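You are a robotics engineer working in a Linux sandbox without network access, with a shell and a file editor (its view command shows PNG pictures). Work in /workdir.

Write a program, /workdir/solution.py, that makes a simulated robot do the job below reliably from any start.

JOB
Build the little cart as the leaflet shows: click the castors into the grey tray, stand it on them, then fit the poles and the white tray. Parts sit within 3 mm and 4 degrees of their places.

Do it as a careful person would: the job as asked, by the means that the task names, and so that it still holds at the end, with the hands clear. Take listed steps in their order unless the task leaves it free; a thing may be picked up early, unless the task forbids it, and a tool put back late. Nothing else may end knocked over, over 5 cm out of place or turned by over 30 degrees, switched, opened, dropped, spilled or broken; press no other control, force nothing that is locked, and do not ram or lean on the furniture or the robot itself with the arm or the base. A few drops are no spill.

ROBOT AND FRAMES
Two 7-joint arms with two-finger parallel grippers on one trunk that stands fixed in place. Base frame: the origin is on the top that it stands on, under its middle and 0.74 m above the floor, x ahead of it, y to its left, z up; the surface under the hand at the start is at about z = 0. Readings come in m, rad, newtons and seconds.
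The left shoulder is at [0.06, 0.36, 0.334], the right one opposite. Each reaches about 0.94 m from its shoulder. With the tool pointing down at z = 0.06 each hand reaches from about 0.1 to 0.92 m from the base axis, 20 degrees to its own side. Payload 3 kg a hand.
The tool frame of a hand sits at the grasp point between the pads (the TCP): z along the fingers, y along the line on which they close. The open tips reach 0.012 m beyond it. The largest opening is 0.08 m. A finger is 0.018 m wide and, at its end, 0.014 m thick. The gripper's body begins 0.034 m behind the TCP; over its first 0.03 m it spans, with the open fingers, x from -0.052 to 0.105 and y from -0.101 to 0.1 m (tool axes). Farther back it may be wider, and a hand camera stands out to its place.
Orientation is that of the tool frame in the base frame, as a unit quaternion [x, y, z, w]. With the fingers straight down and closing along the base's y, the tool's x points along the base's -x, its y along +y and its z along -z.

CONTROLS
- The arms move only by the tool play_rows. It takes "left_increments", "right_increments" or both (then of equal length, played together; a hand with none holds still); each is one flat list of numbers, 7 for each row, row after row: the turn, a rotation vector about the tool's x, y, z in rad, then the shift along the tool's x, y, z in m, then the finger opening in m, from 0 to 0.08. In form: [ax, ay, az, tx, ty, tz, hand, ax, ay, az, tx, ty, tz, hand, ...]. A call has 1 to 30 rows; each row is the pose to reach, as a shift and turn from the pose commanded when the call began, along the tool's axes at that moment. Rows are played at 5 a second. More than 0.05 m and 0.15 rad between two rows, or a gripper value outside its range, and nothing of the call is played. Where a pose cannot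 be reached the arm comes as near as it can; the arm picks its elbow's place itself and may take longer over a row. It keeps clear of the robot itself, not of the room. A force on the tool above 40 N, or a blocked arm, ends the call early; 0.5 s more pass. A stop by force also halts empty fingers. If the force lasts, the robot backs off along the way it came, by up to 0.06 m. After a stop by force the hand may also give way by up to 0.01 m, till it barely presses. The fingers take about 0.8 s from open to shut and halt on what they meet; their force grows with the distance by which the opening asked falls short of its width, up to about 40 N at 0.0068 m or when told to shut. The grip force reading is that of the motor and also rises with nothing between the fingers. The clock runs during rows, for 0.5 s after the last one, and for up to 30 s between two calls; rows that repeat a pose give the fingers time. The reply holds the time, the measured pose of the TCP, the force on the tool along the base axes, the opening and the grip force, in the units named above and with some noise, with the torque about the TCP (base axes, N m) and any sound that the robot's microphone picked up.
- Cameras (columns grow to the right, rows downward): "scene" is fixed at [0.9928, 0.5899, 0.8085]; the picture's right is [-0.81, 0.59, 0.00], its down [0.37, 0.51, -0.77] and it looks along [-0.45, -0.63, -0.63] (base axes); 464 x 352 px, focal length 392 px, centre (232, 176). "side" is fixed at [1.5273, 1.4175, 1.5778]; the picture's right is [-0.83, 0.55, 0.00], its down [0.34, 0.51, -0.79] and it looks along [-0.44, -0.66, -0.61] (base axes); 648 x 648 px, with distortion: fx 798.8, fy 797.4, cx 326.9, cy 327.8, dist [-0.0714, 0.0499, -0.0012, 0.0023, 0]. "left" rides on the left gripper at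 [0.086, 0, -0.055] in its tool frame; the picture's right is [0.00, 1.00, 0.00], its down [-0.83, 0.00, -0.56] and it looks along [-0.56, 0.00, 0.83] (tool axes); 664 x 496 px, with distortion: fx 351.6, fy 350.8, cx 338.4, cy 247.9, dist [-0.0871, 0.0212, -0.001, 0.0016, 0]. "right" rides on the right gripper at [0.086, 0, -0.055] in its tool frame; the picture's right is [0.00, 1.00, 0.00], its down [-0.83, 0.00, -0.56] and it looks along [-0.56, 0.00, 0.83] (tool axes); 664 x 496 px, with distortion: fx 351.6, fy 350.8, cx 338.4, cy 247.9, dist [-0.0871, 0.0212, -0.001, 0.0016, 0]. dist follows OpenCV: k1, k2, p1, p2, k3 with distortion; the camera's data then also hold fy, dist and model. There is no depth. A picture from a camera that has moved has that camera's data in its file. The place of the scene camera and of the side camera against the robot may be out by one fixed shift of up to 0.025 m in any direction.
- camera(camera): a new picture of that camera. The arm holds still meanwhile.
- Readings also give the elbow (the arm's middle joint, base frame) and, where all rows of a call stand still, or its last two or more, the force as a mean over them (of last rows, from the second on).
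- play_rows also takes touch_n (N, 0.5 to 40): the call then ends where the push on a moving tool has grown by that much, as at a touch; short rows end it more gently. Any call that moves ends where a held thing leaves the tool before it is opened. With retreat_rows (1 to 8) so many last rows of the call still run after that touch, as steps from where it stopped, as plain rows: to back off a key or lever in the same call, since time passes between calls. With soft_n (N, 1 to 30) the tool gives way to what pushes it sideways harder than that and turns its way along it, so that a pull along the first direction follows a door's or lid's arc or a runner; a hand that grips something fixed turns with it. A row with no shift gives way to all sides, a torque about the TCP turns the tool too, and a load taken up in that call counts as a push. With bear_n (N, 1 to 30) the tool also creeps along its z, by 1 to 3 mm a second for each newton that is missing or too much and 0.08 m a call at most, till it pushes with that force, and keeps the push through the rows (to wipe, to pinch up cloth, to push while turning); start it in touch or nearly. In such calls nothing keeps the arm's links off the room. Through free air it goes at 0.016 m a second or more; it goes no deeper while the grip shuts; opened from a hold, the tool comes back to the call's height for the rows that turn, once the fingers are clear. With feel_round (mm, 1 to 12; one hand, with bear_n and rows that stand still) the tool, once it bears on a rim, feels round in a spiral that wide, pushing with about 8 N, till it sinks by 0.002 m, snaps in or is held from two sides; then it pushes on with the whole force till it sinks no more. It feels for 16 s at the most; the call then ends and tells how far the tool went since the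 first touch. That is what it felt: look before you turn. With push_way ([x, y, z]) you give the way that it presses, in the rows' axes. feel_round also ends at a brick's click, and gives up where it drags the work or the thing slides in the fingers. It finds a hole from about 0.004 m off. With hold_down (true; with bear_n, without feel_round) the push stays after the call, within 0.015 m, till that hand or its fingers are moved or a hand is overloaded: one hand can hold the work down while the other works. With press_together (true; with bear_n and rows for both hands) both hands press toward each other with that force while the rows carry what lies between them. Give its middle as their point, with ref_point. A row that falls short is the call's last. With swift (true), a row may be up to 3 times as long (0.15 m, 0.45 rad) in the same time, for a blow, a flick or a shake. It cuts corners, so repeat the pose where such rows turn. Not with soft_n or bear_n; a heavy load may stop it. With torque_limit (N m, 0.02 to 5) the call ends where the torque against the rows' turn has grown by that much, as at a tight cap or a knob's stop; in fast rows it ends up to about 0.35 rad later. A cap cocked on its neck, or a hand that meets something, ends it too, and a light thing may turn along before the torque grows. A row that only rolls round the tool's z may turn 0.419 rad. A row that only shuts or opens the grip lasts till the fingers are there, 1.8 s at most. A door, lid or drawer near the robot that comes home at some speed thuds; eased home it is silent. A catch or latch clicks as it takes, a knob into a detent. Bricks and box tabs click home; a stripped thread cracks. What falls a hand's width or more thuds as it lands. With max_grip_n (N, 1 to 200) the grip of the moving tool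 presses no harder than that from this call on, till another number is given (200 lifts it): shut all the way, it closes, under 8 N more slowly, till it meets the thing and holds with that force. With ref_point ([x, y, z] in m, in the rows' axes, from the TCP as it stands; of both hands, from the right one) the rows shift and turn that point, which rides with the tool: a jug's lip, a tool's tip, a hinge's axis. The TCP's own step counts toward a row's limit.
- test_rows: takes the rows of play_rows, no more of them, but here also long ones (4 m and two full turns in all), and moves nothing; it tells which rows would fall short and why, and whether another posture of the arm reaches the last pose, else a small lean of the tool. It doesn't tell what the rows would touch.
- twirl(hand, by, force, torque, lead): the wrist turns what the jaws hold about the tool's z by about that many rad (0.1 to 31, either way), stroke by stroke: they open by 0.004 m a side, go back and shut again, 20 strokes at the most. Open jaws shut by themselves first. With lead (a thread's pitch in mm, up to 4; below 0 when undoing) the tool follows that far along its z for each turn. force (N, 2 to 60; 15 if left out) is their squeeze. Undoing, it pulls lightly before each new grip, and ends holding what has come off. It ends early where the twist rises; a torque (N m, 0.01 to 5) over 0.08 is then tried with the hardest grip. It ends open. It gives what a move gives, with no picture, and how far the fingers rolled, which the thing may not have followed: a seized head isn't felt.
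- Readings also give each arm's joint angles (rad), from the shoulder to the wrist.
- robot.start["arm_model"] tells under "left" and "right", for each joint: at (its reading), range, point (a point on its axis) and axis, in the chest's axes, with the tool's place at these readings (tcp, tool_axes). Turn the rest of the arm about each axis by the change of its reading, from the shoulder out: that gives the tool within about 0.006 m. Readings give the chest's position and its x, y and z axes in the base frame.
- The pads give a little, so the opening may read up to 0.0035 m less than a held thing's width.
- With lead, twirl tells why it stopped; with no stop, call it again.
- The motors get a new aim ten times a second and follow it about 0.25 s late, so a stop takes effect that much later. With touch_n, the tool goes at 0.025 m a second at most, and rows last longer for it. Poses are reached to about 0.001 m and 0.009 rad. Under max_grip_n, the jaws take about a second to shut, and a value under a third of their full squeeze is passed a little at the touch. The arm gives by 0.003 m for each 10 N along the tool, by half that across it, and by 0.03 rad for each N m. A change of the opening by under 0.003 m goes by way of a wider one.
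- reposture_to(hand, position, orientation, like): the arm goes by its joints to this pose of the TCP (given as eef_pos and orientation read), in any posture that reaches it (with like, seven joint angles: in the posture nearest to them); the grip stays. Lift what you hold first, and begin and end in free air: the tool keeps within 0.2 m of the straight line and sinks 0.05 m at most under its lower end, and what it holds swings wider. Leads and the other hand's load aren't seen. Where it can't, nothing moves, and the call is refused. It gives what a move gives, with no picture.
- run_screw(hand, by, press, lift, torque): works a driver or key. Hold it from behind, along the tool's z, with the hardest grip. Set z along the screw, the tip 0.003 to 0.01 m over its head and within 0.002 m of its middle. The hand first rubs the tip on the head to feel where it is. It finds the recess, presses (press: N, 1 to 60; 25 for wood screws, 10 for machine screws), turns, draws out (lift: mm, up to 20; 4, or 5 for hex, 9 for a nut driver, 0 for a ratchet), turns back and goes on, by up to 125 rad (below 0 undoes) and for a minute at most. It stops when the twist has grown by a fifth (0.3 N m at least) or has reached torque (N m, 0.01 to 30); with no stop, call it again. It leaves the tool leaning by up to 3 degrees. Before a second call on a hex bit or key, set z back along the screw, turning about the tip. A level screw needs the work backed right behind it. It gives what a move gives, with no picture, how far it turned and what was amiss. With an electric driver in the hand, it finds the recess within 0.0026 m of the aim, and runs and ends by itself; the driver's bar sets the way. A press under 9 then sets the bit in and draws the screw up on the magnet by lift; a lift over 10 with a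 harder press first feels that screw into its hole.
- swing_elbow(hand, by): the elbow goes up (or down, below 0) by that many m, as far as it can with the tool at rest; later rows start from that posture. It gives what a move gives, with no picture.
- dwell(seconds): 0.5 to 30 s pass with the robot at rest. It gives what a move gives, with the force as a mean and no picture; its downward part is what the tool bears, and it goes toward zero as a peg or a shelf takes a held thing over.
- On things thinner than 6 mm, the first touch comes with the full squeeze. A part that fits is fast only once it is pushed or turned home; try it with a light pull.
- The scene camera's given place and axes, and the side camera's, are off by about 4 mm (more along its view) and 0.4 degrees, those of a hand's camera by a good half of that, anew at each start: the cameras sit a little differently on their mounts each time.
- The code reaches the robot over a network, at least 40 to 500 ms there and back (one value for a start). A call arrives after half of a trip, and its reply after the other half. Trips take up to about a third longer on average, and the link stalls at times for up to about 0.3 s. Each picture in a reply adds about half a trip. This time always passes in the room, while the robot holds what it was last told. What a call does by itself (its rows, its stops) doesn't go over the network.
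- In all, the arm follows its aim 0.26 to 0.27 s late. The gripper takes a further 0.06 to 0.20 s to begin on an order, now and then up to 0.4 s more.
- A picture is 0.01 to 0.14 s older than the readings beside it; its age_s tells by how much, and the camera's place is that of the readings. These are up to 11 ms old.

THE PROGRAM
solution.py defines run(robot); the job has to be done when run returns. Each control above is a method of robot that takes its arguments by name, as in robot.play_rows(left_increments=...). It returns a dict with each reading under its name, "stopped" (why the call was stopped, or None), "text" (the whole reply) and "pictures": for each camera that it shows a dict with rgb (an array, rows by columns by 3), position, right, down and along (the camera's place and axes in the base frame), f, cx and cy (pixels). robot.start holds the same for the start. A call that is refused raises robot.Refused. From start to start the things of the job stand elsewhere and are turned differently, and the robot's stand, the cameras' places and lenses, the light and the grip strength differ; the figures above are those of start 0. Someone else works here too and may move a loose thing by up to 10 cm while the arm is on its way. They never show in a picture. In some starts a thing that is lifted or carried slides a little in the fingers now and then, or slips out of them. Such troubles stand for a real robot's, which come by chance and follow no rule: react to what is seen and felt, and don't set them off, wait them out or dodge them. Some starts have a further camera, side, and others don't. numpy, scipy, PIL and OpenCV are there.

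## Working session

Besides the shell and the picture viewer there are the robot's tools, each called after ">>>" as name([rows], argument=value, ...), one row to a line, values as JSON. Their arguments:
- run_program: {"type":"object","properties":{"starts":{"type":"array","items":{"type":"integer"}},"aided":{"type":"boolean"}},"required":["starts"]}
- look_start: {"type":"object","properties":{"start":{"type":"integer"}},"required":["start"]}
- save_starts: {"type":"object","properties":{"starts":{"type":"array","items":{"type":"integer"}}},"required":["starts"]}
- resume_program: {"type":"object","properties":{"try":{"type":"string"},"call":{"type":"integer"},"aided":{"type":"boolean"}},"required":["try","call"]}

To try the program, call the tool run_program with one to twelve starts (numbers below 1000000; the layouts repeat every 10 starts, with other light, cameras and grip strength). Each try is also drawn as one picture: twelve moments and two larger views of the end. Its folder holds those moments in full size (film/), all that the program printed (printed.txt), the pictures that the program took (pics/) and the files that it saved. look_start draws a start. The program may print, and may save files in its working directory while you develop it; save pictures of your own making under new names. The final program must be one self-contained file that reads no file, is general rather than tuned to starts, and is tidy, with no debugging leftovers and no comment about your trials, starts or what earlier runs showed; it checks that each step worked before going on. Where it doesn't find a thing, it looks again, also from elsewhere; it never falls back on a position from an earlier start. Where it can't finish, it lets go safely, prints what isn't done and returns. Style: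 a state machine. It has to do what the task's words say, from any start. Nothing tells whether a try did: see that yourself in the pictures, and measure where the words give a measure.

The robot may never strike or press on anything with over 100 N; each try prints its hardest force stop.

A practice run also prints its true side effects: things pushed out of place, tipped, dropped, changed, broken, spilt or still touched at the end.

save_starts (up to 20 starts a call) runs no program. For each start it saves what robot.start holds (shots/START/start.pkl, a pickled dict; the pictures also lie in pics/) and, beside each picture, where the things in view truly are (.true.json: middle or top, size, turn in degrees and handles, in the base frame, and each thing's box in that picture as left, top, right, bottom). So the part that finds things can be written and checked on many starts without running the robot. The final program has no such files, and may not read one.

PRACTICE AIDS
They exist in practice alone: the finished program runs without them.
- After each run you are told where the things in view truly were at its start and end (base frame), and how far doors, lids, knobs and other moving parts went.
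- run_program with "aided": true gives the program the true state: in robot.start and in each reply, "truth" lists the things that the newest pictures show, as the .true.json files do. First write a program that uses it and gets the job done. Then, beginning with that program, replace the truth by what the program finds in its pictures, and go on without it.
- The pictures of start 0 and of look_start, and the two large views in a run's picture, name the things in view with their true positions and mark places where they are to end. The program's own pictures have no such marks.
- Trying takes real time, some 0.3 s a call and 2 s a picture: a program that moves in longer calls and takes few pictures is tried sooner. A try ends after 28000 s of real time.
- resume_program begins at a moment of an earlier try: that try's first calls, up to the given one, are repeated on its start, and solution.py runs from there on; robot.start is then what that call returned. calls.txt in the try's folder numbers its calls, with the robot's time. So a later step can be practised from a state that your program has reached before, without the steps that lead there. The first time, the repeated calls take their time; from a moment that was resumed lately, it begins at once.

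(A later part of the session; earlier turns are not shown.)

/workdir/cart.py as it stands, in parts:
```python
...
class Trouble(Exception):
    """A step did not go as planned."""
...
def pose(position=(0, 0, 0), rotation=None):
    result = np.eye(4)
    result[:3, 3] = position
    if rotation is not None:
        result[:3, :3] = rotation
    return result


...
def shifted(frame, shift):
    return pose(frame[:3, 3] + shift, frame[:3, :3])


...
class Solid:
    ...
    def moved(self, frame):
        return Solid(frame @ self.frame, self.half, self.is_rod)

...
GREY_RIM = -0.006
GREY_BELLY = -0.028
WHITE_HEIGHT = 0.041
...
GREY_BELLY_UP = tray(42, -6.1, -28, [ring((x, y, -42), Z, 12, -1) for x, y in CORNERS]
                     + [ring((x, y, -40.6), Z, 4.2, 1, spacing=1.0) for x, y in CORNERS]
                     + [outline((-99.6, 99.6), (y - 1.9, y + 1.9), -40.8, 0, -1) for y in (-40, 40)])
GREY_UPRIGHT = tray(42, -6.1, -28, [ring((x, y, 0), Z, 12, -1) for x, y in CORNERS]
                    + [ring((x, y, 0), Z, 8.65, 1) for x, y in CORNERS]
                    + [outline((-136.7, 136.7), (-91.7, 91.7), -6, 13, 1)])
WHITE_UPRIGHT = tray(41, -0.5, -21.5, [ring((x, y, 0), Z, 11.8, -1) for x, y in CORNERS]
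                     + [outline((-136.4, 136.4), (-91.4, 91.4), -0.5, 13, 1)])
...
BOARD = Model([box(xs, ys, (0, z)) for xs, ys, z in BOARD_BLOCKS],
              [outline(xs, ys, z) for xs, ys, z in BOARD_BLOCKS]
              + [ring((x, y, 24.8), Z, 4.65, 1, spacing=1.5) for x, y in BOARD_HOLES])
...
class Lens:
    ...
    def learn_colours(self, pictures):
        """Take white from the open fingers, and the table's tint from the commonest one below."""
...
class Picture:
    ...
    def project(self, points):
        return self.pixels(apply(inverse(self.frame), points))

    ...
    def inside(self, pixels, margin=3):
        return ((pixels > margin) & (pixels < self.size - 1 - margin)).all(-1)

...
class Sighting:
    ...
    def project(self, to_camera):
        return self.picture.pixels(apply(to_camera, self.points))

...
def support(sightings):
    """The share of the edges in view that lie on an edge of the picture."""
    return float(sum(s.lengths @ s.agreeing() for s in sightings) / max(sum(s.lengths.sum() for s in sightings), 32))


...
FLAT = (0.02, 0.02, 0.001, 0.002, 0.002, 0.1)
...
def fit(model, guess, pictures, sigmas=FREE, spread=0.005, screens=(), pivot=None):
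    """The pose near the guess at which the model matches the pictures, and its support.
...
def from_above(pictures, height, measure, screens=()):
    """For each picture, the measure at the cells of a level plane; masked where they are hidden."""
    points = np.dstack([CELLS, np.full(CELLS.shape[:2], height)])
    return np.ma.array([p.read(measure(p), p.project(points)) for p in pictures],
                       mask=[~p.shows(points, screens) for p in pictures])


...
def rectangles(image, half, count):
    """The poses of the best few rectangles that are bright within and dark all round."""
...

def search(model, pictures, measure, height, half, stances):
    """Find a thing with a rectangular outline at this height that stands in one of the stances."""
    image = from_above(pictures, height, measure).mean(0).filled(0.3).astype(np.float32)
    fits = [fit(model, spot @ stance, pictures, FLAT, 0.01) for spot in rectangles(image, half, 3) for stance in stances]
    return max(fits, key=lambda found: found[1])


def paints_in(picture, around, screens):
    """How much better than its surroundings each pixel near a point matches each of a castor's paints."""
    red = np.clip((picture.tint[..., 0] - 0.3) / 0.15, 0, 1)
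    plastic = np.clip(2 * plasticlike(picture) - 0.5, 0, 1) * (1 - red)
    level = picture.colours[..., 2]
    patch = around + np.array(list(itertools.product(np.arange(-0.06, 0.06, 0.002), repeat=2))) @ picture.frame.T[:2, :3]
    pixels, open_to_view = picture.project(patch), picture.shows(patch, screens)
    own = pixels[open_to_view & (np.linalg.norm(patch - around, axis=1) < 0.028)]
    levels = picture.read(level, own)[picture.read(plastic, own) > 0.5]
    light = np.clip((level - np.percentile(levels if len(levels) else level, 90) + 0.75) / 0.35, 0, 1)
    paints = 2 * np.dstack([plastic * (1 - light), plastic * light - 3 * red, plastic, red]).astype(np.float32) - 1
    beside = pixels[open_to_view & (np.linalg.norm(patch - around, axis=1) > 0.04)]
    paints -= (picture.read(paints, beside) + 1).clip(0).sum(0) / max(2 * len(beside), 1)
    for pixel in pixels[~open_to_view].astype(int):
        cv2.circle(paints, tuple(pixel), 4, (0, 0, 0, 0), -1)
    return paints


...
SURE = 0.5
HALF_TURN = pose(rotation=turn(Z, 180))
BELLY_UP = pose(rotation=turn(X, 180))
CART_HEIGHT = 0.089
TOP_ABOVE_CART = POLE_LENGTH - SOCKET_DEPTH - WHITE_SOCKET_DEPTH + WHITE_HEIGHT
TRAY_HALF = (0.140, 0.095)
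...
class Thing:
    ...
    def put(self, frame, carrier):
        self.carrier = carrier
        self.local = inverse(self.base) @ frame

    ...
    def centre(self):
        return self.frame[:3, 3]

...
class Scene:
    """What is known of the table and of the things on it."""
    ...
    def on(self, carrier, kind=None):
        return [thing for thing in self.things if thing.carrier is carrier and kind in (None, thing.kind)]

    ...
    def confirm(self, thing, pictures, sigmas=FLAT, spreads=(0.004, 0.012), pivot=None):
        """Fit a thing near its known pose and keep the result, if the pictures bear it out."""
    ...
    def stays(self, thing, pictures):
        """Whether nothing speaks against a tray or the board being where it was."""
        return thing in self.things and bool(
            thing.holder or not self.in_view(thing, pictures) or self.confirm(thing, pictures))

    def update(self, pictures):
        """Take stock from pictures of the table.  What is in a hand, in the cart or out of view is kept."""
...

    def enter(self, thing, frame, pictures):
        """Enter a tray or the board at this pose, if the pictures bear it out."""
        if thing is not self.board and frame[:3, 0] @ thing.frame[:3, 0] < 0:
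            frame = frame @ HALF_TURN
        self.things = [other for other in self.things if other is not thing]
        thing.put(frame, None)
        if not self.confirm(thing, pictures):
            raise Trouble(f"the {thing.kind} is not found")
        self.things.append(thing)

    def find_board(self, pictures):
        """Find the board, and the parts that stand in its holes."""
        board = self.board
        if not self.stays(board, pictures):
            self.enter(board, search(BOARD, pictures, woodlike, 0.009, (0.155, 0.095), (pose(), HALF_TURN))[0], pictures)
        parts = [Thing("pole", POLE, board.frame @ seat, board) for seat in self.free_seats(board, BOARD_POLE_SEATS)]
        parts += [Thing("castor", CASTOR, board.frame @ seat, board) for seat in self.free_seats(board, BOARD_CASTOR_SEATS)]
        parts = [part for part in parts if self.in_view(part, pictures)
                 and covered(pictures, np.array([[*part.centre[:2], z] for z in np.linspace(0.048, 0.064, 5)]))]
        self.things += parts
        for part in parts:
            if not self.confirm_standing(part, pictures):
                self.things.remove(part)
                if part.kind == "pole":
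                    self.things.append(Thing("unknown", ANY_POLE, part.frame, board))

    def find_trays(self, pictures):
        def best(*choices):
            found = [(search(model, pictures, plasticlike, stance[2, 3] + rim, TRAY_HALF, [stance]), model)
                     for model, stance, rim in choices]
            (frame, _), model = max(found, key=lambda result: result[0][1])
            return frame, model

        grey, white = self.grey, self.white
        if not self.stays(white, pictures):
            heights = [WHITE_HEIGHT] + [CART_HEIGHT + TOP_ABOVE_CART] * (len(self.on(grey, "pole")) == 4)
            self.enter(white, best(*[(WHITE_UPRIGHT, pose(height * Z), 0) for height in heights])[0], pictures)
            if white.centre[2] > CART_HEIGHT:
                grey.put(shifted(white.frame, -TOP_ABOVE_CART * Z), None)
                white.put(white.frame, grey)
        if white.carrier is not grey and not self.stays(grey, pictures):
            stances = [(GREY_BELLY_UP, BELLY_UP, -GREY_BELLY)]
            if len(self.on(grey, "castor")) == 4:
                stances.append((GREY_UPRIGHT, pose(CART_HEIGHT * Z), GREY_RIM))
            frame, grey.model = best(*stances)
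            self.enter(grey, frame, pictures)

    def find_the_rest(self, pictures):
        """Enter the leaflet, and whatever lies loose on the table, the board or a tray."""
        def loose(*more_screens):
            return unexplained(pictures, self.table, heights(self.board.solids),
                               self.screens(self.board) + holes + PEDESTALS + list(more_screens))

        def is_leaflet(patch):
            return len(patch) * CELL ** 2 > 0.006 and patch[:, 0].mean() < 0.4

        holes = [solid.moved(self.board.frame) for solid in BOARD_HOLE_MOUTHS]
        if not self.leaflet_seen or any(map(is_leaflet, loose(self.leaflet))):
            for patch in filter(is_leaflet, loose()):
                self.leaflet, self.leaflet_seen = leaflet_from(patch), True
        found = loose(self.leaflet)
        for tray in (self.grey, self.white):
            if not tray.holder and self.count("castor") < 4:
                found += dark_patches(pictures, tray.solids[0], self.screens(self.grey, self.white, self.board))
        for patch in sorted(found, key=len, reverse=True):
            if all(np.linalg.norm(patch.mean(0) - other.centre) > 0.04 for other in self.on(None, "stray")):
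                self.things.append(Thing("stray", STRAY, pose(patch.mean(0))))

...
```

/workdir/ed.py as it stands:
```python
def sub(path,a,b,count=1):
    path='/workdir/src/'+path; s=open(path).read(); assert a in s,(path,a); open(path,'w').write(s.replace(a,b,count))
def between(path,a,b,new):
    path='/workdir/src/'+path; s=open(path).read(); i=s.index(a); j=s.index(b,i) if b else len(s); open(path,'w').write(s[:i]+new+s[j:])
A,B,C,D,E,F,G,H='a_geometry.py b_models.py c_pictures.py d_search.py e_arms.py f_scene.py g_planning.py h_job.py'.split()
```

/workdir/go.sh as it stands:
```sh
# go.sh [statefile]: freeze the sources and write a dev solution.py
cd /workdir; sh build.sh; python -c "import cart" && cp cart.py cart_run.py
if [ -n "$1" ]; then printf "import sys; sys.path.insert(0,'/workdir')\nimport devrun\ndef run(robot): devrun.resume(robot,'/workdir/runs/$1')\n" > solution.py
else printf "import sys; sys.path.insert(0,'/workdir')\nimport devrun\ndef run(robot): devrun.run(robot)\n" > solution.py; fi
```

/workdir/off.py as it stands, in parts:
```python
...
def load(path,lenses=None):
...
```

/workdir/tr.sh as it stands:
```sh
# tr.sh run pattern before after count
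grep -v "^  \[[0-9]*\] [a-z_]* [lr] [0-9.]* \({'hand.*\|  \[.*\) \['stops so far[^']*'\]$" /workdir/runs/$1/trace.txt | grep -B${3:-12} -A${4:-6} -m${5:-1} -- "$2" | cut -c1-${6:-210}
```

```bash
cd /workdir && python - <<'EOF'
from ed import *
between(D,'def search(','def paints_in','''def search(model, pictures, measure, height, half, stances, taken=()):
    """Find a thing with a rectangular outline at this height that stands in one of the stances, away from taken places.

    Returns its pose and support.  Each picture also judges by itself, since the cameras may not agree yet.
    """
    def judged(guess):
        singles = [[picture] for picture in pictures if picture.inside(picture.project(guess[:3, 3]), 60)]
        fits = [fit(model, guess, chosen, FLAT, 0.01) for chosen in [pictures] + singles]
        return fits[0][0], np.mean([share for _, share in fits])

    image = from_above(pictures, height, measure).mean(0).filled(0.3).astype(np.float32)
    spots = [spot for spot in rectangles(image, half, 3) if all(np.linalg.norm(spot[:2, 3] - p[:2]) > 0.06 for p in taken)]
    return max((judged(spot @ stance) for spot in spots for stance in stances), key=lambda found: found[1])


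''')
between(F,'    def enter(self','    def find_board','''    def enter(self, thing, frame, share, pictures):
        """Enter a tray or the board that a search has found, if the pictures bear it out."""
        if thing is not self.board and frame[:3, 0] @ thing.frame[:3, 0] < 0:
            frame = frame @ HALF_TURN
        self.things = [other for other in self.things if other is not thing]
        thing.put(frame, None)
        if not self.confirm(thing, pictures) and share < 0.62:
            raise Trouble(f"the {thing.kind} is not found")
        self.things.append(thing)

''')
sub(F,"search(BOARD, pictures, woodlike, 0.009, (0.155, 0.095), (pose(), HALF_TURN))[0], pictures)","*search(BOARD, pictures, woodlike, 0.009, (0.155, 0.095), (pose(), HALF_TURN)), pictures)")
between(F,'    def find_trays','    def find_the_rest','''    def find_trays(self, pictures):
        """Find the trays that have moved.  Once the poles are in, the white one may be on top of them."""
        grey, white = self.grey, self.white
        if len(self.on(grey, "pole")) == 4 and not self.stays(white, pictures):
            height = CART_HEIGHT + TOP_ABOVE_CART
            frame, share = search(WHITE_UPRIGHT, pictures, plasticlike, height, TRAY_HALF, [pose(height * Z)])
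            if share > SURE and np.linalg.norm(frame[:2, 3] - grey.centre[:2]) < 0.11:
                self.enter(white, frame, share, pictures)
                grey.put(shifted(white.frame, -TOP_ABOVE_CART * Z), None)
                white.put(white.frame, grey)
        if white.carrier is not grey and not self.stays(grey, pictures):
            stances = [(GREY_BELLY_UP, BELLY_UP, -GREY_BELLY)]
            if len(self.on(grey, "castor")) == 4:
                stances.append((GREY_UPRIGHT, pose(CART_HEIGHT * Z), CART_HEIGHT + GREY_RIM))
            frame, share, grey.model = max(((*search(model, pictures, plasticlike, height, TRAY_HALF, [stance]), model)
                                            for model, stance, height in stances), key=lambda found: found[1])
            self.enter(grey, frame, share, pictures)
        if not self.stays(white, pictures):
            self.enter(white, *search(WHITE_UPRIGHT, pictures, plasticlike, WHITE_HEIGHT, TRAY_HALF,
                                      [pose(WHITE_HEIGHT * Z)], [grey.centre] * (not grey.holder)), pictures)

''')
EOF
cat > t31.py <<'EOF'
from t7 import *
for run in '027_start0 021_start1 026_start2 028_start3 027_start4 028_start5 028_start6 028_start7'.split():
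    pics,L=load(run); grp=pics[:4]; del pics
    for h in L: L[h].learn_colours([p for p in grp if p.hand==h])
    sc=Scene(); t=time.time(); sc.update(grp)
    print(run,round(time.time()-t),' '.join(f"{t.kind[:3]}"+(f'{np.round(t.centre*1000)}' if t.carrier is None else '') for t in sc.things))
EOF
python t31.py; sh go.sh
```

```text
027_start0 11 boa[ 508. -401.    1.] pol pol pol pol cas cas cas gre[458. -72.   4.] whi[486. 261.  43.] str[ 558. -523.   20.]
021_start1 12 boa[ 509. -404.    3.] pol pol pol pol cas cas gre[498. -92.  -0.] whi[495. 303.  37.] str[ 325. -522.   20.] str[ 697. -195.   20.]
026_start2 12 boa[ 510. -400.   -0.] pol pol pol pol cas cas cas cas gre[484. -58.   5.] whi[567. 244.  44.]
028_start3 11 boa[ 512. -404.    1.] pol pol pol pol cas cas gre[489. -87.  -1.] whi[531. 266.  42.] str[ 331. -360.   21.] str[ 545. -613.   20.]
027_start4 12 boa[ 513. -402.    1.] pol pol pol pol cas cas cas cas gre[471. -77.   2.] whi[512. 326.  39.]
028_start5 13 boa[ 511. -402.    1.] pol pol pol pol cas cas gre[460. -79.   2.] whi[573. 298.  41.] str[ 446. -501.   24.] str[ 692. -420.   20.]
028_start6 12 boa[ 509. -405.    0.] pol pol pol pol cas cas cas gre[500. -94.  -0.] whi[449. 240.  43.] str[ 371. -613.   20.]
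028_start7 11 boa[ 506. -457.    1.] pol pol pol pol cas cas gre[ 468. -124.   -4.] whi[461. 213.  37.] str[ 574. -334.   20.] str[ 444. -554.   25.]
```

>>> run_program(starts=[15,13,16,8,9,11])

```text
start 15: the program ran to its end; ended at 802 s after 301 calls; force stops 0; side effects: none; picture: runs/029_start15/film.png
truly, at the start (base frame, m): grey cart tray middle [0.459, -0.08, 0.021], turned 90.0 degrees; cart pole middle [0.465, -0.443, 0.099], turned 0.0 degrees; cart pole middle [0.465, -0.363, 0.099], turned 0.0 degrees; cart pole middle [0.395, -0.443, 0.099], turned 0.0 degrees; cart pole middle [0.395, -0.363, 0.099], turned 0.0 degrees; white cart tray middle [0.569, 0.298, 0.021], turned -114.0 degrees; castor middle [0.615, -0.443, 0.043], turned 90.0 degrees; castor middle [0.694, -0.425, 0.021], turned 179.0 degrees; castor middle [0.445, -0.504, 0.022], turned -2.0 degrees; castor middle [0.535, -0.363, 0.043], turned 90.0 degrees; cart parts board middle [0.51, -0.403, 0.02], turned 90.0 degrees
truly, at the end (base frame, m): grey cart tray middle [0.481, -0.071, 0.068], turned -90.0 degrees; cart pole middle [0.403, 0.051, 0.155], turned 0.0 degrees; cart pole middle [0.404, -0.195, 0.155], turned 0.0 degrees; cart pole middle [0.56, -0.194, 0.155], turned 0.0 degrees; cart pole middle [0.559, 0.052, 0.155], turned 0.0 degrees; white cart tray middle [0.481, -0.071, 0.245], turned -90.0 degrees; castor middle [0.393, 0.051, 0.029], turned -90.0 degrees; castor middle [0.394, -0.195, 0.029], turned -89.0 degrees; castor middle [0.55, -0.194, 0.029], turned -90.0 degrees; castor middle [0.549, 0.052, 0.029], turned -89.0 degrees; cart parts board middle [0.51, -0.403, 0.02], turned 90.0 degrees
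The cart is built. | t 801.6 calls 301

start 13: the program ran to its end; ended at 1128 s after 462 calls; force stops 0; side effects: none; picture: runs/029_start13/film.png
truly, at the start (base frame, m): grey cart tray middle [0.489, -0.087, 0.021], turned 90.0 degrees; cart pole middle [0.465, -0.443, 0.099], turned 0.0 degrees; cart pole middle [0.465, -0.363, 0.099], turned 0.0 degrees; cart pole middle [0.395, -0.443, 0.099], turned 0.0 degrees; cart pole middle [0.395, -0.363, 0.099], turned 0.0 degrees; white cart tray middle [0.531, 0.264, 0.021], turned 124.0 degrees; castor middle [0.615, -0.443, 0.043], turned 90.0 degrees; castor middle [0.328, -0.358, 0.016], turned -99.0 degrees; castor middle [0.535, -0.443, 0.043], turned 90.0 degrees; castor middle [0.547, -0.617, 0.021], turned -146.0 degrees; cart parts board middle [0.51, -0.403, 0.02], turned 90.0 degrees
truly, at the end (base frame, m): grey cart tray middle [0.48, -0.092, 0.068], turned -90.0 degrees; cart pole middle [0.402, 0.031, 0.155], turned 0.0 degrees; cart pole middle [0.402, -0.215, 0.155], turned 0.0 degrees; cart pole middle [0.558, 0.031, 0.155], turned 0.0 degrees; cart pole middle [0.558, -0.215, 0.155], turned 0.0 degrees; white cart tray middle [0.48, -0.091, 0.245], turned 90.0 degrees; castor middle [0.392, 0.031, 0.029], turned -90.0 degrees; castor middle [0.392, -0.214, 0.029], turned -91.0 degrees; castor middle [0.548, 0.031, 0.029], turned -90.0 degrees; castor middle [0.548, -0.215, 0.029], turned -90.0 degrees; cart parts board middle [0.51, -0.403, 0.02], turned 90.0 degrees
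fetch_castor: the right arm stopped: stopped in row 6 (right hand): the held thing left th; fetch_castor: the right arm has no clear way to its side; hand_over: the right arm stopped: stopped in row 9 (right hand): the held thing left the t; The cart is built. | t 1128.2 calls 462

start 16: the program ran to its end; ended at 657 s after 312 calls; force stops 0; side effects: none; picture: runs/029_start16/film.png
truly, at the start (base frame, m): grey cart tray middle [0.5, -0.093, 0.021], turned 90.0 degrees; cart pole middle [0.465, -0.443, 0.099], turned 0.0 degrees; cart pole middle [0.465, -0.363, 0.099], turned 0.0 degrees; cart pole middle [0.395, -0.443, 0.099], turned 0.0 degrees; cart pole middle [0.395, -0.363, 0.099], turned 0.0 degrees; white cart tray middle [0.446, 0.237, 0.021], turned 9.0 degrees; castor middle [0.615, -0.443, 0.043], turned 90.0 degrees; castor middle [0.615, -0.363, 0.043], turned 90.0 degrees; castor middle [0.365, -0.616, 0.021], turned 133.0 degrees; castor middle [0.535, -0.363, 0.043], turned 90.0 degrees; cart parts board middle [0.51, -0.403, 0.02], turned 90.0 degrees; cart leaflet middle [0.17, -0.046, 0.133], turned 90.0 degrees
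truly, at the end (base frame, m): grey cart tray middle [0.48, -0.07, 0.068], turned -90.0 degrees; cart pole middle [0.402, 0.053, 0.155], turned 0.0 degrees; cart pole middle [0.401, -0.193, 0.155], turned 0.0 degrees; cart pole middle [0.557, -0.193, 0.155], turned 0.0 degrees; cart pole middle [0.558, 0.053, 0.155], turned 0.0 degrees; white cart tray middle [0.48, -0.07, 0.245], turned -90.0 degrees; castor middle [0.548, 0.053, 0.029], turned -90.0 degrees; castor middle [0.392, 0.053, 0.029], turned -91.0 degrees; castor middle [0.547, -0.193, 0.029], turned -90.0 degrees; castor middle [0.391, -0.193, 0.029], turned -90.0 degrees; cart parts board middle [0.51, -0.403, 0.02], turned 90.0 degrees
The cart is built. | t 657.4 calls 312

start 8: the program ran to its end; ended at 705 s after 268 calls; force stops 0; side effects: none; picture: runs/029_start8/film.png
truly, at the start (base frame, m): grey cart tray middle [0.469, -0.074, 0.021], turned 88.0 degrees; cart pole middle [0.465, -0.443, 0.099], turned 0.0 degrees; cart pole middle [0.465, -0.363, 0.099], turned 0.0 degrees; cart pole middle [0.395, -0.443, 0.099], turned 0.0 degrees; cart pole middle [0.395, -0.363, 0.099], turned 0.0 degrees; white cart tray middle [0.573, 0.276, 0.021], turned -81.0 degrees; castor middle [0.615, -0.443, 0.043], turned 90.0 degrees; castor middle [0.615, -0.363, 0.043], turned 90.0 degrees; castor middle [0.535, -0.443, 0.043], turned 90.0 degrees; castor middle [0.559, -0.554, 0.021], turned -120.0 degrees; cart parts board middle [0.51, -0.403, 0.02], turned 90.0 degrees; cart leaflet middle [0.213, 0.02, 0.133], turned 94.0 degrees
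truly, at the end (base frame, m): grey cart tray middle [0.431, 0.003, 0.038], turned 81.0 degrees; cart pole middle [0.465, -0.443, 0.099], turned 0.0 degrees; cart pole middle [0.465, -0.363, 0.099], turned 0.0 degrees; cart pole middle [0.395, -0.443, 0.099], turned 0.0 degrees; cart pole middle [0.395, -0.363, 0.099], turned 0.0 degrees; white cart tray middle [0.574, 0.278, 0.021], turned -81.0 degrees; castor middle [0.478, -0.132, 0.061], turned 81.0 degrees; castor middle [0.324, -0.108, 0.061], turned 82.0 degrees; castor middle [0.362, 0.133, 0.091], turned 82.0 degrees; castor middle [0.516, 0.109, 0.091], turned 81.0 degrees; cart parts board middle [0.51, -0.403, 0.02], turned 90.0 degrees
hand_over: the right arm stopped: stopped (right hand): the held thing left the tool; the ; survey: the grey tray is not found; survey: the grey tray is not found; survey: the grey tray is not found; survey: the grey tray is not found; survey: the grey tray is not found; survey: the grey tray is not found; survey: the grey tray is not found; Not done: standing the grey tray on its castors, fitting the poles, fitting the white tray | t 704.5 calls 268

start 9: the program ran to its end; ended at 1024 s after 423 calls; force stops 0; side effects: tr low is still touched; picture: runs/029_start9/film.png
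truly, at the start (base frame, m): grey cart tray middle [0.474, -0.077, 0.021], turned 87.0 degrees; cart pole middle [0.465, -0.443, 0.099], turned 0.0 degrees; cart pole middle [0.465, -0.363, 0.099], turned 0.0 degrees; cart pole middle [0.395, -0.443, 0.099], turned 0.0 degrees; cart pole middle [0.395, -0.363, 0.099], turned 0.0 degrees; white cart tray middle [0.513, 0.248, 0.021], turned -100.0 degrees; castor middle [0.615, -0.443, 0.043], turned 90.0 degrees; castor middle [0.615, -0.363, 0.043], turned 90.0 degrees; castor middle [0.535, -0.443, 0.043], turned 90.0 degrees; castor middle [0.366, -0.599, 0.021], turned 131.0 degrees; cart parts board middle [0.51, -0.403, 0.02], turned 90.0 degrees; cart leaflet middle [0.186, -0.062, 0.133], turned 90.0 degrees
truly, at the end (base frame, m): grey cart tray middle [0.384, 0.365, 0.354], turned -45.0 degrees; cart pole middle [0.465, -0.443, 0.099], turned 0.0 degrees; cart pole middle [0.465, -0.363, 0.099], turned 0.0 degrees; cart pole middle [0.395, -0.443, 0.099], turned 0.0 degrees; cart pole middle [0.395, -0.363, 0.099], turned 0.0 degrees; white cart tray middle [0.513, 0.248, 0.021], turned -100.0 degrees; castor middle [0.348, 0.503, 0.326], turned -45.0 degrees; castor middle [0.239, 0.393, 0.305], turned -45.0 degrees; castor middle [0.414, 0.22, 0.304], turned -44.0 degrees; castor middle [0.523, 0.329, 0.325], turned -42.0 degrees; cart parts board middle [0.51, -0.403, 0.02], turned 90.0 degrees
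place: the castor does not go home; place: the right arm stopped: stopped in row 17 (right hand): the held thing left the tool; place: it does not show how the grey tray lies in the fingers; place: there is no way to put the grey tray anywhere; set_down: there is no place to put the grey tray down; set_down: there is no place to put the grey tray down; set_down: there is no place to put the grey tray down; finish: there is no place to put the grey tray down; Not done: fitting the poles, fitting the white tray. | t 1023.8 calls 423

start 11: the program ran to its end; ended at 1084 s after 422 calls; force stops 0; side effects: tr castor3 on the floor; picture: runs/029_start11/film.png
truly, at the start (base frame, m): grey cart tray middle [0.5, -0.093, 0.021], turned 90.0 degrees; cart pole middle [0.465, -0.443, 0.099], turned 0.0 degrees; cart pole middle [0.465, -0.363, 0.099], turned 0.0 degrees; cart pole middle [0.395, -0.443, 0.099], turned 0.0 degrees; cart pole middle [0.395, -0.363, 0.099], turned 0.0 degrees; white cart tray middle [0.497, 0.303, 0.021], turned 136.0 degrees; castor middle [0.615, -0.443, 0.043], turned 90.0 degrees; castor middle [0.709, -0.186, 0.021], turned -6.0 degrees; castor middle [0.535, -0.443, 0.043], turned 90.0 degrees; castor middle [0.319, -0.521, 0.021], turned 83.0 degrees; cart parts board middle [0.51, -0.403, 0.02], turned 90.0 degrees; cart leaflet middle [0.17, -0.068, 0.133], turned 86.0 degrees
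truly, at the end (base frame, m): grey cart tray middle [0.499, -0.092, 0.021], turned 90.0 degrees; cart pole middle [0.465, -0.443, 0.099], turned 0.0 degrees; cart pole middle [0.465, -0.363, 0.099], turned 0.0 degrees; cart pole middle [0.395, -0.443, 0.099], turned 0.0 degrees; cart pole middle [0.395, -0.363, 0.099], turned 0.0 degrees; white cart tray middle [0.497, 0.303, 0.021], turned 136.0 degrees; castor middle [0.411, -0.215, 0.06], turned 91.0 degrees; castor middle [0.411, 0.031, 0.06], turned 90.0 degrees; castor middle [0.567, -0.214, 0.06], turned 89.0 degrees; castor middle [0.854, -0.45, -0.724], turned 94.0 degrees; cart parts board middle [0.51, -0.403, 0.02], turned 90.0 degrees
fetch_castor: the castor has slipped out of the fingers; place: the right arm stopped: stopped in row 5 (right hand): the held thing left the tool;; place: the board is not where it was; place: the right arm stopped: stopped in row 30 (right hand): the held thing left the tool; fetch_castor: no further castor is found; fetch_castor: no further castor is found; fetch_castor: no further castor is found; fetch_castor: no further castor is found; Not done: clicking in the castors, standing the grey tray on its castors, fitting the pole | t 1084.3 calls 422
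```

```bash
cd /workdir && sh tr.sh 029_start8 "^hand_over: " 26 3 1 330; echo; echo ------; sh tr.sh 029_start13 "^hand_over: " 22 3 1 330
```

```text
== place call 131 pic 35 t 351 real 477 cpu 84
    hold 1 0.86 [-0.4  0.2 -0.1] 0.5
    fit board pic35 [0.99] moved 1.4 0.1 -> [ 510.11 -401.51    0.76] yaw -0.00 z [-0.0008 -0.0001  1.    ]
  miss [ 0.6 -0.5 15.5]
  [143] play_ r 371.4 {'touch_n': 5.0} stopped in row 10 (right hand): the force on the tool changed by as mu [0.6197, -0.4534, 0.0514] F [-0.9, -0.5, -0.4] [0.01, 0.0, -0.01] g 0.0358 
  high -0.1 False [-0.9 -0.5 -0.4]
== fetch_castor call 145 pic 36 t 374 real 505 cpu 86
plan right castor [ 0.6201 -0.4502  0.0523] tilts 0 0 0.0 [0.5421 0.046  0.0684]
    fit castor pic36 [0.73] moved 5.0 1.4 -> [ 616.98 -453.9    51.15] yaw 59.83 z [ 0.0239 -0.0086 -0.9997]
    fit castor pic37 [0.8] moved 3.0 0.6 -> [ 615.63 -456.52   51.33] yaw 60.01 z [ 0.0293 -0.0007 -0.9996]
== place call 156 pic 38 t 396 real 529 cpu 87
    hold 1 0.91 [-1.1  0.4  0.1] 11.0
    fit grey tray pic38 [0.91] moved 0.7 0.0 -> [468.38 -74.03   0.44] yaw 87.22 z [ 0.0003 -0.0002 -1.    ]
== place call 158 pic 39 t 400 real 541 cpu 88
    hold 1 0.85 [ 0.   0.2 -0.1] 0.3
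    fit grey tray pic41 [0.84] moved 0.5 0.1 -> [468.41 -73.86  -0.04] yaw 87.18 z [ 0.0002 -0.0013 -1.    ]
  miss [-0.8 -0.7 16.4]
  [167] play_ r 420.1 {'touch_n': 10.0} stopped in row 10 (right hand): the force on the tool changed by as mu [0.5408, 0.0447, 0.0636] F [-1.1, 0.5, 0.9] [-0.04, 0.03, 0.01] g 0.0359 ['heard: snap']
  high 0.2 True [-1.1  0.5  0.9]
== fetch_grey_tray call 169 pic 42 t 423 real 581 cpu 90
    fit grey tray pic42 [0.91] moved 0.6 0.0 -> [468.41 -73.58   0.53] yaw 87.14 z [ 0.0002 -0.0012 -1.    ]
plan right grey tray [ 0.4684 -0.0736  0.0005] tilts 0 90 0 [0.48 0.04 0.27]
    fit grey tray pic43 [0.94] moved 2.2 0.1 -> [468.64 -75.74   0.38] yaw 87.09 z [-0.0001 -0.0014 -1.    ]
== hand_over call 188 pic 44 t 457 real 623 cpu 93
  [189] repos r 464.1   [0.418, -0.0254, 0.2361] F [0.8, 0.1, -0.1] [-0.01, -0.01, 0.02] g 0.0 ['heard: thud']
  [190] repos r 465.0  stopped (right hand): the held thing left the tool; the commanded pose [0.4184, -0.0256, 0.2362] F [0.1, -0.3, 0.2] [0.01, 0.02, 0.0] g 0.0 
hand_over: the right arm stopped: stopped (right hand): the held thing left the tool; the commanded pose is now the measured one
== recover call 190 pic 44 t 465 real 647 cpu 99
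== survey call 191 pic 44 t 467 real 647 cpu 99
    fit board pic47 [0.95] moved 0.8 0.2 -> [ 509.74 -401.73    0.11] yaw 0.18 z [-0.0006  0.0005  1.    ]

------
== survey call 260 pic 57 t 640 real 1254 cpu 587
    fit board pic60 [0.92] moved 0.9 0.1 -> [ 509.54 -402.11    0.14] yaw -0.02 z [0.0011 0.0016 1.    ]
    fit grey tray pic60 [0.92] moved 0.2 0.1 -> [491.04 -85.66   0.33] yaw 89.70 z [-0.0016  0.0001 -1.    ]
    fit white tray pic60 [0.93] moved 0.4 0.0 -> [530.36 265.    40.85] yaw -56.09 z [ 0.0011 -0.0026  1.    ]
    things boa@-[ 510. -402.    0.] gre@-[491. -86.   0.] whi@-[530. 265.  41.] cas@gr cas@gr cas@gr pol@bo pol@bo pol@bo pol@bo str@-[ 620. -456.   44.]
== fetch_castor call 273 pic 61 t 695 real 1304 cpu 594
stray [ 0.6196 -0.4564  0.0439] [ 0.6189 -0.4561  0.0508] [ 0.0959  0.1776 -0.9794] 0.7278139438183951
plan right castor [ 0.6189 -0.4561  0.0508] tilts 16 10 2.0 [0.5598 0.037  0.0687]
    fit castor pic63 [0.78] moved 0.9 0.7 -> [ 618.33 -456.82   50.73] yaw 59.42 z [ 0.0957  0.1891 -0.9773]
    fit castor pic64 [0.76] moved 1.7 0.8 -> [ 619.63 -456.59   49.6 ] yaw 59.82 z [ 0.0882  0.1802 -0.9797]
== place call 285 pic 65 t 727 real 1338 cpu 599
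    hold 1 0.84 [-0.2  0.3  0. ] 1.3
    fit grey tray pic65 [0.92] moved 0.7 0.0 -> [491.4  -86.14   0.72] yaw 89.67 z [-0.0017  0.0002 -1.    ]
  miss [ 2.   1.5 16.7]
  [291] play_ r 745.4 {'touch_n': 10.0}  [0.5599, 0.0374, 0.0726] F [-0.2, -0.5, 2.6] [-0.07, -0.22, -0.05] g 0.0399 ['heard: snap']
  high -1.8 True [-0.2 -0.5  2.6]
== fetch_grey_tray call 293 pic 66 t 748 real 1364 cpu 600
    fit grey tray pic66 [0.91] moved 1.3 0.4 -> [490.99 -84.89   0.61] yaw 90.09 z [-0.0016  0.0002 -1.    ]
plan right grey tray [ 0.491  -0.0849  0.0006] tilts 0 90 0 [0.48 0.04 0.27]
    fit grey tray pic67 [0.92] moved 1.6 0.0 -> [491.29 -86.44   0.35] yaw 90.12 z [-0.0015 -0.0003 -1.    ]
== hand_over call 313 pic 68 t 789 real 1407 cpu 604
  [314] play_ r 792.1  stopped in row 9 (right hand): the held thing left the tool; the comma [0.5916, -0.0864, 0.0873] F [-0.3, -0.2, 0.4] [0.02, 0.02, -0.04] g 0.0001 
hand_over: the right arm stopped: stopped in row 9 (right hand): the held thing left the tool; the commanded pose is now the measured one
== recover call 314 pic 68 t 792 real 1415 cpu 605
== survey call 315 pic 68 t 794 real 1417 cpu 605
    fit board pic71 [0.97] moved 0.5 0.0 -> [ 509.47 -402.44   -0.18] yaw 0.01 z [0.0011 0.0021 1.    ]
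```

View /workdir/runs/029_start8/film.png

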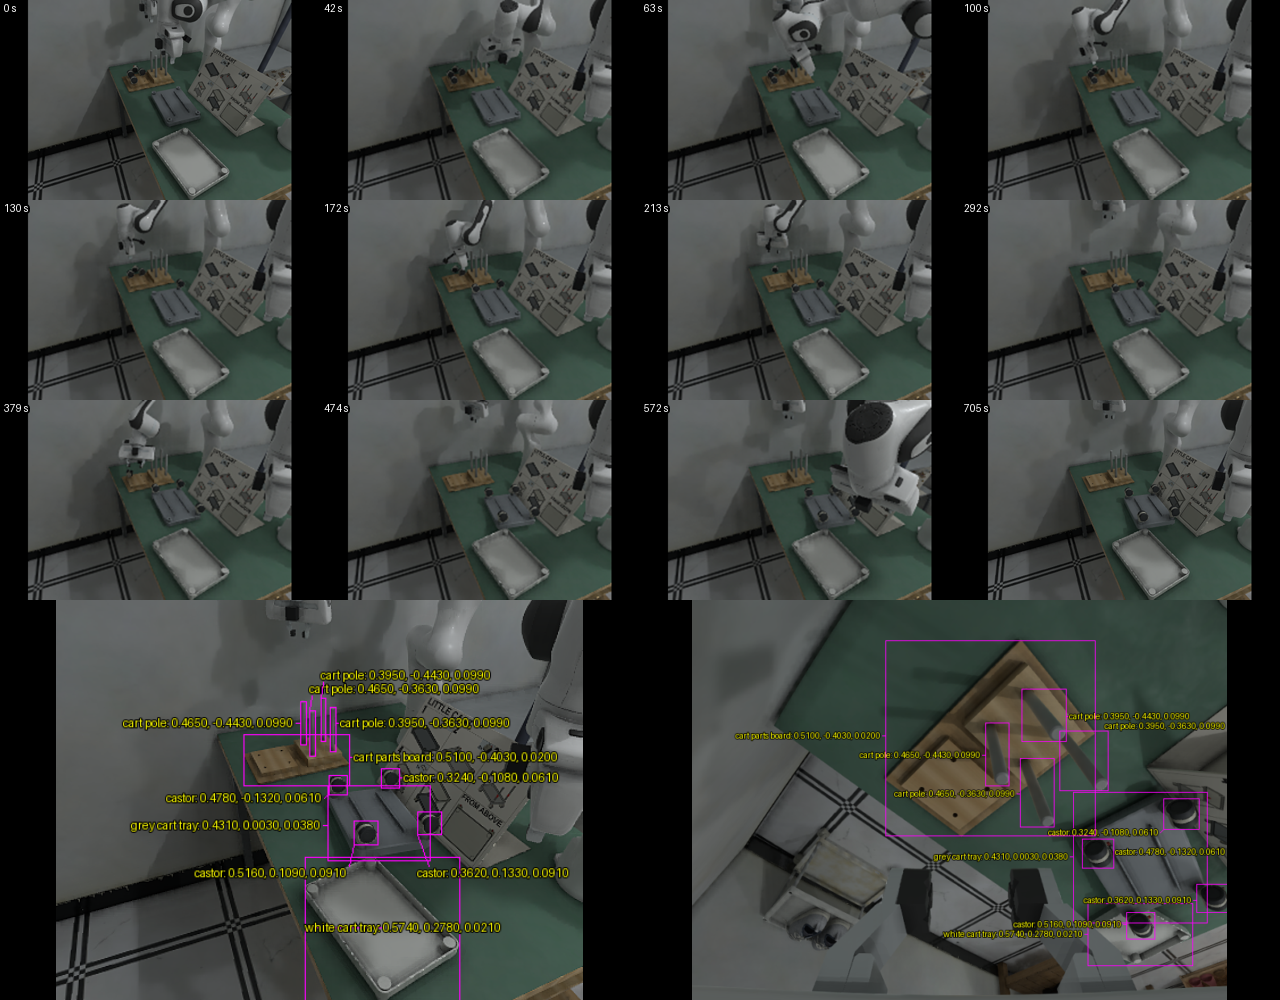

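```bash
cd /workdir && grep -n "^==\|^plan\|^stray\|^[a-z_]*: \|things\|leant\|thud\|hold \|high\|miss" runs/029_start11/trace.txt | cut -c1-200 | sed -n 18,82p
```

```text
34:stray [ 0.6969 -0.1938  0.0205] [ 0.7076 -0.1942  0.0211] [0.1133 0.9712 0.2096] 0.7402721064827954
35:stray [ 0.3249 -0.5199  0.0205] [ 0.3272 -0.5213  0.0218] [-0.991   0.1194  0.0605] 0.7932271685413745
36:plan right castor [ 0.3272 -0.5213  0.0218] tilts 4 5 0.3 [ 0.58   -0.55    0.0225]
39:== place call 80 pic 26 t 237 real 379 cpu 88
40:== set_down call 89 pic 26 t 249 real 395 cpu 89
41:  miss [0.6 0.3 4.5]
43:  high -1.2 False [ 0.4 -0.7  0.4]
44:== survey call 95 pic 26 t 258 real 403 cpu 89
48:    things boa@-[ 509. -402.    1.] gre@-[499. -91.   0.] whi@-[496. 305.  41.] cas@gr cas@gr pol@bo pol@bo pol@bo pol@bo str@-[ 576. -547.   20.] str@-[ 697. -195.   20.]
49:== fetch_castor call 105 pic 30 t 280 real 427 cpu 93
50:stray [ 0.6971 -0.1951  0.0205] [ 0.7085 -0.1938  0.0202] [0.0897 0.9692 0.2293] 0.7340236984030809
51:stray [ 0.5758 -0.5475  0.0205] [ 0.5786 -0.5489  0.0202] [-0.9967  0.0028  0.0813] 0.8010921837771602
52:plan right castor [ 0.5786 -0.5489  0.0202] tilts 45 50 0.3 [ 0.6187 -0.4514  0.0528]
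55:fetch_castor: the castor has slipped out of the fingers
56:== recover call 130 pic 36 t 333 real 495 cpu 110
57:== survey call 131 pic 36 t 335 real 497 cpu 110
61:    things boa@-[ 510. -402.    1.] gre@-[499. -91.   0.] whi@-[496. 305.  41.] cas@gr cas@gr pol@bo pol@bo pol@bo pol@bo str@-[ 589. -559.   20.] str@-[ 697. -195.   20.]
62:== fetch_castor call 141 pic 40 t 358 real 525 cpu 115
63:stray [ 0.6973 -0.1952  0.0205] [ 0.7087 -0.1938  0.0201] [0.0892 0.9712 0.2209] 0.7297240332927216
64:stray [ 0.5885 -0.5587  0.0205] [ 0.5921 -0.5592  0.0214] [-0.9948 -0.0671  0.0761] 0.8136571885074171
65:plan right castor [ 0.5921 -0.5592  0.0214] tilts 4 5 0.3 [ 0.64   -0.55    0.0225]
68:== place call 166 pic 46 t 425 real 619 cpu 146
70:place: the right arm stopped: stopped in row 5 (right hand): the held thing left the tool; the commanded pose is now the measured one
71:== recover call 167 pic 46 t 428 real 622 cpu 146
72:== survey call 168 pic 46 t 429 real 624 cpu 146
76:    things boa@-[ 510. -403.    1.] gre@-[499. -91.  -1.] whi@-[496. 305.  41.] cas@gr cas@gr pol@bo pol@bo pol@bo pol@bo str@-[ 665. -549.   21.] str@-[ 695. -191.   20.]
77:== fetch_castor call 178 pic 50 t 452 real 658 cpu 152
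78:stray [ 0.6949 -0.1914  0.0205] [ 0.7087 -0.1936  0.0204] [0.0866 0.9713 0.2214] 0.7347743700978845
79:stray [ 0.6652 -0.5495  0.0205] [ 0.6675 -0.5446  0.0205] [-0.9067 -0.4133  0.0841] 0.7491934904108949
80:plan right castor [ 0.6675 -0.5446  0.0205] tilts 55 40 1.0 [0.5671 0.0319 0.0675]
82:== fetch_castor call 198 pic 55 t 493 real 702 cpu 164
83:plan right castor [ 0.6675 -0.5446  0.0201] tilts 4 5 1.0 [ 0.64   -0.55    0.0225]
86:== place call 206 pic 57 t 537 real 758 cpu 194
87:== set_down call 207 pic 57 t 540 real 761 cpu 194
88:  miss [-0.3 -1.3  4.4]
90:  high -0.9 False [0.4 0.5 0.2]
91:== survey call 213 pic 57 t 548 real 770 cpu 195
95:    things boa@-[ 509. -403.    1.] gre@-[499. -91.  -1.] whi@-[496. 305.  41.] cas@gr cas@gr pol@bo pol@bo pol@bo pol@bo str@-[ 634. -553.   21.] str@-[ 696. -192.   20.]
96:== fetch_castor call 223 pic 61 t 570 real 800 cpu 201
97:stray [ 0.6957 -0.192   0.0205] [ 0.7088 -0.1936  0.0199] [0.089  0.9715 0.2196] 0.7417235257953984
98:stray [ 0.6342 -0.5529  0.0205] [ 0.6396 -0.5496  0.0199] [-0.9966  0.007   0.0817] 0.7476297881773665
99:plan right castor [ 0.6396 -0.5496  0.0199] tilts 45 50 0.3 [ 0.6192 -0.4516  0.0526]
102:== place call 249 pic 67 t 624 real 856 cpu 215
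103:    hold 1 0.51 [ 2.5  3.  -0.3] 5.6
104:    hold 4 0.59 [-6.9 -0.5 11. ] 6.5
105:    hold 36 0.6 [-20.2  -0.1  17. ] 1.1
107:== place call 258 pic 68 t 636 real 875 cpu 220
109:    hold 1 0.58 [-1.1 -0.4  1.3] 1.8
110:    hold 4 0.66 [ 2.7 -0.2  3.4] 5.0
111:    hold 36 0.66 [ 2.7 -0.2  3.4] 5.0
113:place: the board is not where it was
114:== recover call 268 pic 71 t 665 real 930 cpu 240
115:== survey call 268 pic 71 t 665 real 930 cpu 240
119:    things boa@-[ 510. -398.    0.] gre@-[499. -92.  -1.] whi@-[496. 305.  41.] cas@gr cas@gr cas@ri pol@bo pol@bo pol@bo pol@bo str@-[ 698. -180.   20.] str@-[ 570. -186.   48.]
120:== place call 275 pic 74 t 698 real 969 cpu 247
122:  [277] play_ r 744.2  stopped in row 30 (right hand): the held thing left the tool; the comm [0.6422, -0.551, 0.101] F [-0.4, 0.0, -1.0] [0.01, 0.02, 0.06] g 0.0 ['heard: thud']
123:place: the right arm stopped: stopped in row 30 (right hand): the held thing left the tool; the commanded pose is now the measured one
124:== recover call 277 pic 74 t 744 real 1041 cpu 275
125:== survey call 278 pic 74 t 746 real 1043 cpu 275
129:    things boa@-[ 510. -403.    1.] gre@-[499. -91.  -0.] whi@-[496. 305.  41.] cas@gr cas@gr pol@bo pol@bo pol@bo pol@bo str@-[ 696. -192.   20.]
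130:== fetch_castor call 288 pic 78 t 769 real 1069 cpu 281
131:stray [ 0.6964 -0.1924  0.0205] [ 0.7084 -0.1935  0.0207] [0.0976 0.973  0.2093] 0.7268338265146104
132:plan right castor [ 0.7084 -0.1935  0.0207] tilts 52 50 0.3 [ 0.6251 -0.3531  0.0526]
135:== place call 310 pic 82 t 818 real 1125 cpu 293
136:    hold 1 0.41 [-9.6 -0.1  2.5] 1.5
```

```bash
cd /workdir && grep -n "^==\|^plan\|^stray\|^[a-z_]*: \|leant\|thud\|hold \|high\|miss\|new seat" runs/029_start9/trace.txt | cut -c1-200 | sed -n 19,100p
```

```text
40:  miss [-0.5  0.5 16.8]
42:  high -0.3 True [ 0.3 -0.7  0.3]
43:== fetch_castor call 78 pic 23 t 196 real 235 cpu 32
44:stray [ 0.3734 -0.5929  0.0205] [ 0.3731 -0.5931  0.0196] [-0.7328 -0.6484  0.2064] 0.6265982496485423
45:plan right castor [ 0.3731 -0.5931  0.0196] tilts 22 15 0.3 [ 0.58   -0.61    0.0225]
47:== place call 106 pic 26 t 270 real 394 cpu 84
48:== set_down call 111 pic 26 t 278 real 404 cpu 84
50:  miss [-0.1 -0.4 24.3]
52:  high 24.3 False [-0.5 -0.3  1.3]
54:  miss [-0.3 -0.1 13.2]
56:  high 11.1 False [-0.5  0.   0.5]
57:== survey call 132 pic 26 t 307 real 435 cpu 86
62:== fetch_castor call 143 pic 30 t 334 real 465 cpu 90
63:stray [ 0.5805 -0.6327  0.0205] [ 0.5795 -0.6415  0.0196] [0.0148 0.9788 0.2044] 0.7010758530839695
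64:plan right castor [ 0.5795 -0.6415  0.0196] tilts 8 15 0.3 [ 0.64   -0.55    0.0225]
66:== place call 165 pic 33 t 398 real 544 cpu 115
67:== set_down call 171 pic 33 t 408 real 562 cpu 116
68:  miss [ 0.4 -0.1  6.1]
70:  high -3.1 False [ 0.5 -0.7  0.5]
71:== survey call 177 pic 33 t 418 real 574 cpu 116
76:== fetch_castor call 187 pic 37 t 441 real 605 cpu 122
77:stray [ 0.6344 -0.5471  0.0205] [ 0.6386 -0.5495  0.0205] [-0.997  -0.0138  0.0762] 0.7789701434113459
78:plan right castor [ 0.6386 -0.5495  0.0205] tilts 44 50 0.3 [ 0.6206 -0.4511  0.0514]
81:== place call 200 pic 41 t 483 real 655 cpu 133
82:    hold 1 0.82 [ 0.5 -0.1 -0.7] 0.2
84:  miss [ 0.6  0.1 16.2]
86:  high 9.5 False [-0.4 -1.  -0.2]
87:== place call 213 pic 42 t 503 real 682 cpu 136
88:    hold 1 0.77 [0.2 0.1 0.4] 0.8
89:    hold 4 0.77 [0.2 0.1 0.4] 0.8
91:  miss [ 0.2 -0.6 15. ]
93:  high 10.2 False [-0.6  0.2 -0.5]
94:== place call 230 pic 45 t 537 real 724 cpu 141
95:    hold 1 0.76 [ 0.3  0.4 -0.7] 0.4
96:    hold 4 0.76 [ 0.3  0.4 -0.7] 0.4
98:  miss [ 0.9  0.3 15.8]
100:  high 10.8 False [-0.2 -1.   1. ]
101:== place call 250 pic 48 t 579 real 781 cpu 146
102:    hold 1 0.75 [-0.2 -0.2  0.5] 0.4
103:    hold 4 0.75 [-0.2 -0.2  0.5] 0.4
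105:  miss [ 1.  -0.  16.8]
107:  high 11.0 False [-0.5 -0.3  0.7]
108:place: the castor does not go home
109:== recover call 271 pic 51 t 621 real 831 cpu 151
110:== survey call 271 pic 51 t 621 real 831 cpu 151
115:== place call 282 pic 55 t 642 real 863 cpu 156
116:new seat [ 0.6313 -0.4514  0.0511]
117:    hold 1 0.68 [-0.1 -0.3 -0.3] 1.3
118:    hold 4 0.68 [-0.1 -0.3 -0.3] 1.3
119:    hold 36 0.68 [-0.1 -0.3 -0.3] 1.4
121:  miss [ 0.1  0.4 16.9]
123:  high 10.2 False [-0.4 -0.2 -0.1]
124:== place call 296 pic 57 t 695 real 939 cpu 175
125:    hold 1 0.67 [-0.1 -0.2 -0.4] 0.2
126:    hold 4 0.67 [-0.1 -0.2 -0.4] 0.2
127:    hold 36 0.67 [-0.1 -0.2 -0.4] 0.2
129:  miss [ 0.3  0.8 15.3]
131:  high 0.4 False [-0.1 -0.6  1. ]
132:== fetch_castor call 311 pic 59 t 740 real 1004 cpu 188
133:plan right castor [ 0.6317 -0.4504  0.0523] tilts 0 0 0.0 [0.5484 0.0407 0.0684]
136:== place call 324 pic 61 t 768 real 1028 cpu 190
138:place: the right arm stopped: stopped in row 17 (right hand): the held thing left the tool; the commanded pose is now the measured one
139:== recover call 325 pic 61 t 772 real 1034 cpu 190
140:== survey call 326 pic 61 t 774 real 1036 cpu 190
145:== fetch_castor call 336 pic 65 t 797 real 1069 cpu 197
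146:stray [ 0.6905 -0.2919  0.0205] [ 0.6933 -0.2935  0.0177] [-0.0211  0.9995 -0.0241] 0.7680691441671779
147:plan right castor [ 0.6933 -0.2935  0.0177] tilts 39 50 2.0 [0.5481 0.0411 0.0687]
150:== place call 357 pic 69 t 839 real 1110 cpu 202
151:    hold 1 0.8 [1.8 0.1 3.3] 2.7
153:  miss [-0.5 -0.6 17.2]
155:  high 0.2 True [-1.  -2.5  6.9]
156:== fetch_grey_tray call 366 pic 70 t 866 real 1143 cpu 204
158:plan right grey tray [ 0.4735 -0.0782  0.0005] tilts 0 90 0 [0.48 0.04 0.27]
160:== hand_over call 386 pic 72 t 906 real 1176 cpu 206
161:    hold 1 0.68 [0.7 0.1 0.5] 0.4
162:    hold 4 0.68 [0.7 0.1 0.5] 0.4
163:    hold 36 0.68 [0.7 0.1 0.5] 0.4
164:    hold 1 0.74 [-0.1  0.6 -1.2] 0.8
165:    hold 4 0.74 [-0.1  0.6 -1.2] 0.8
166:    hold 36 0.74 [-0.1  0.6 -1.2] 0.8
167:== place call 399 pic 74 t 947 real 1277 cpu 219
168:new seat [ 0.48  -0.09   0.089]
```

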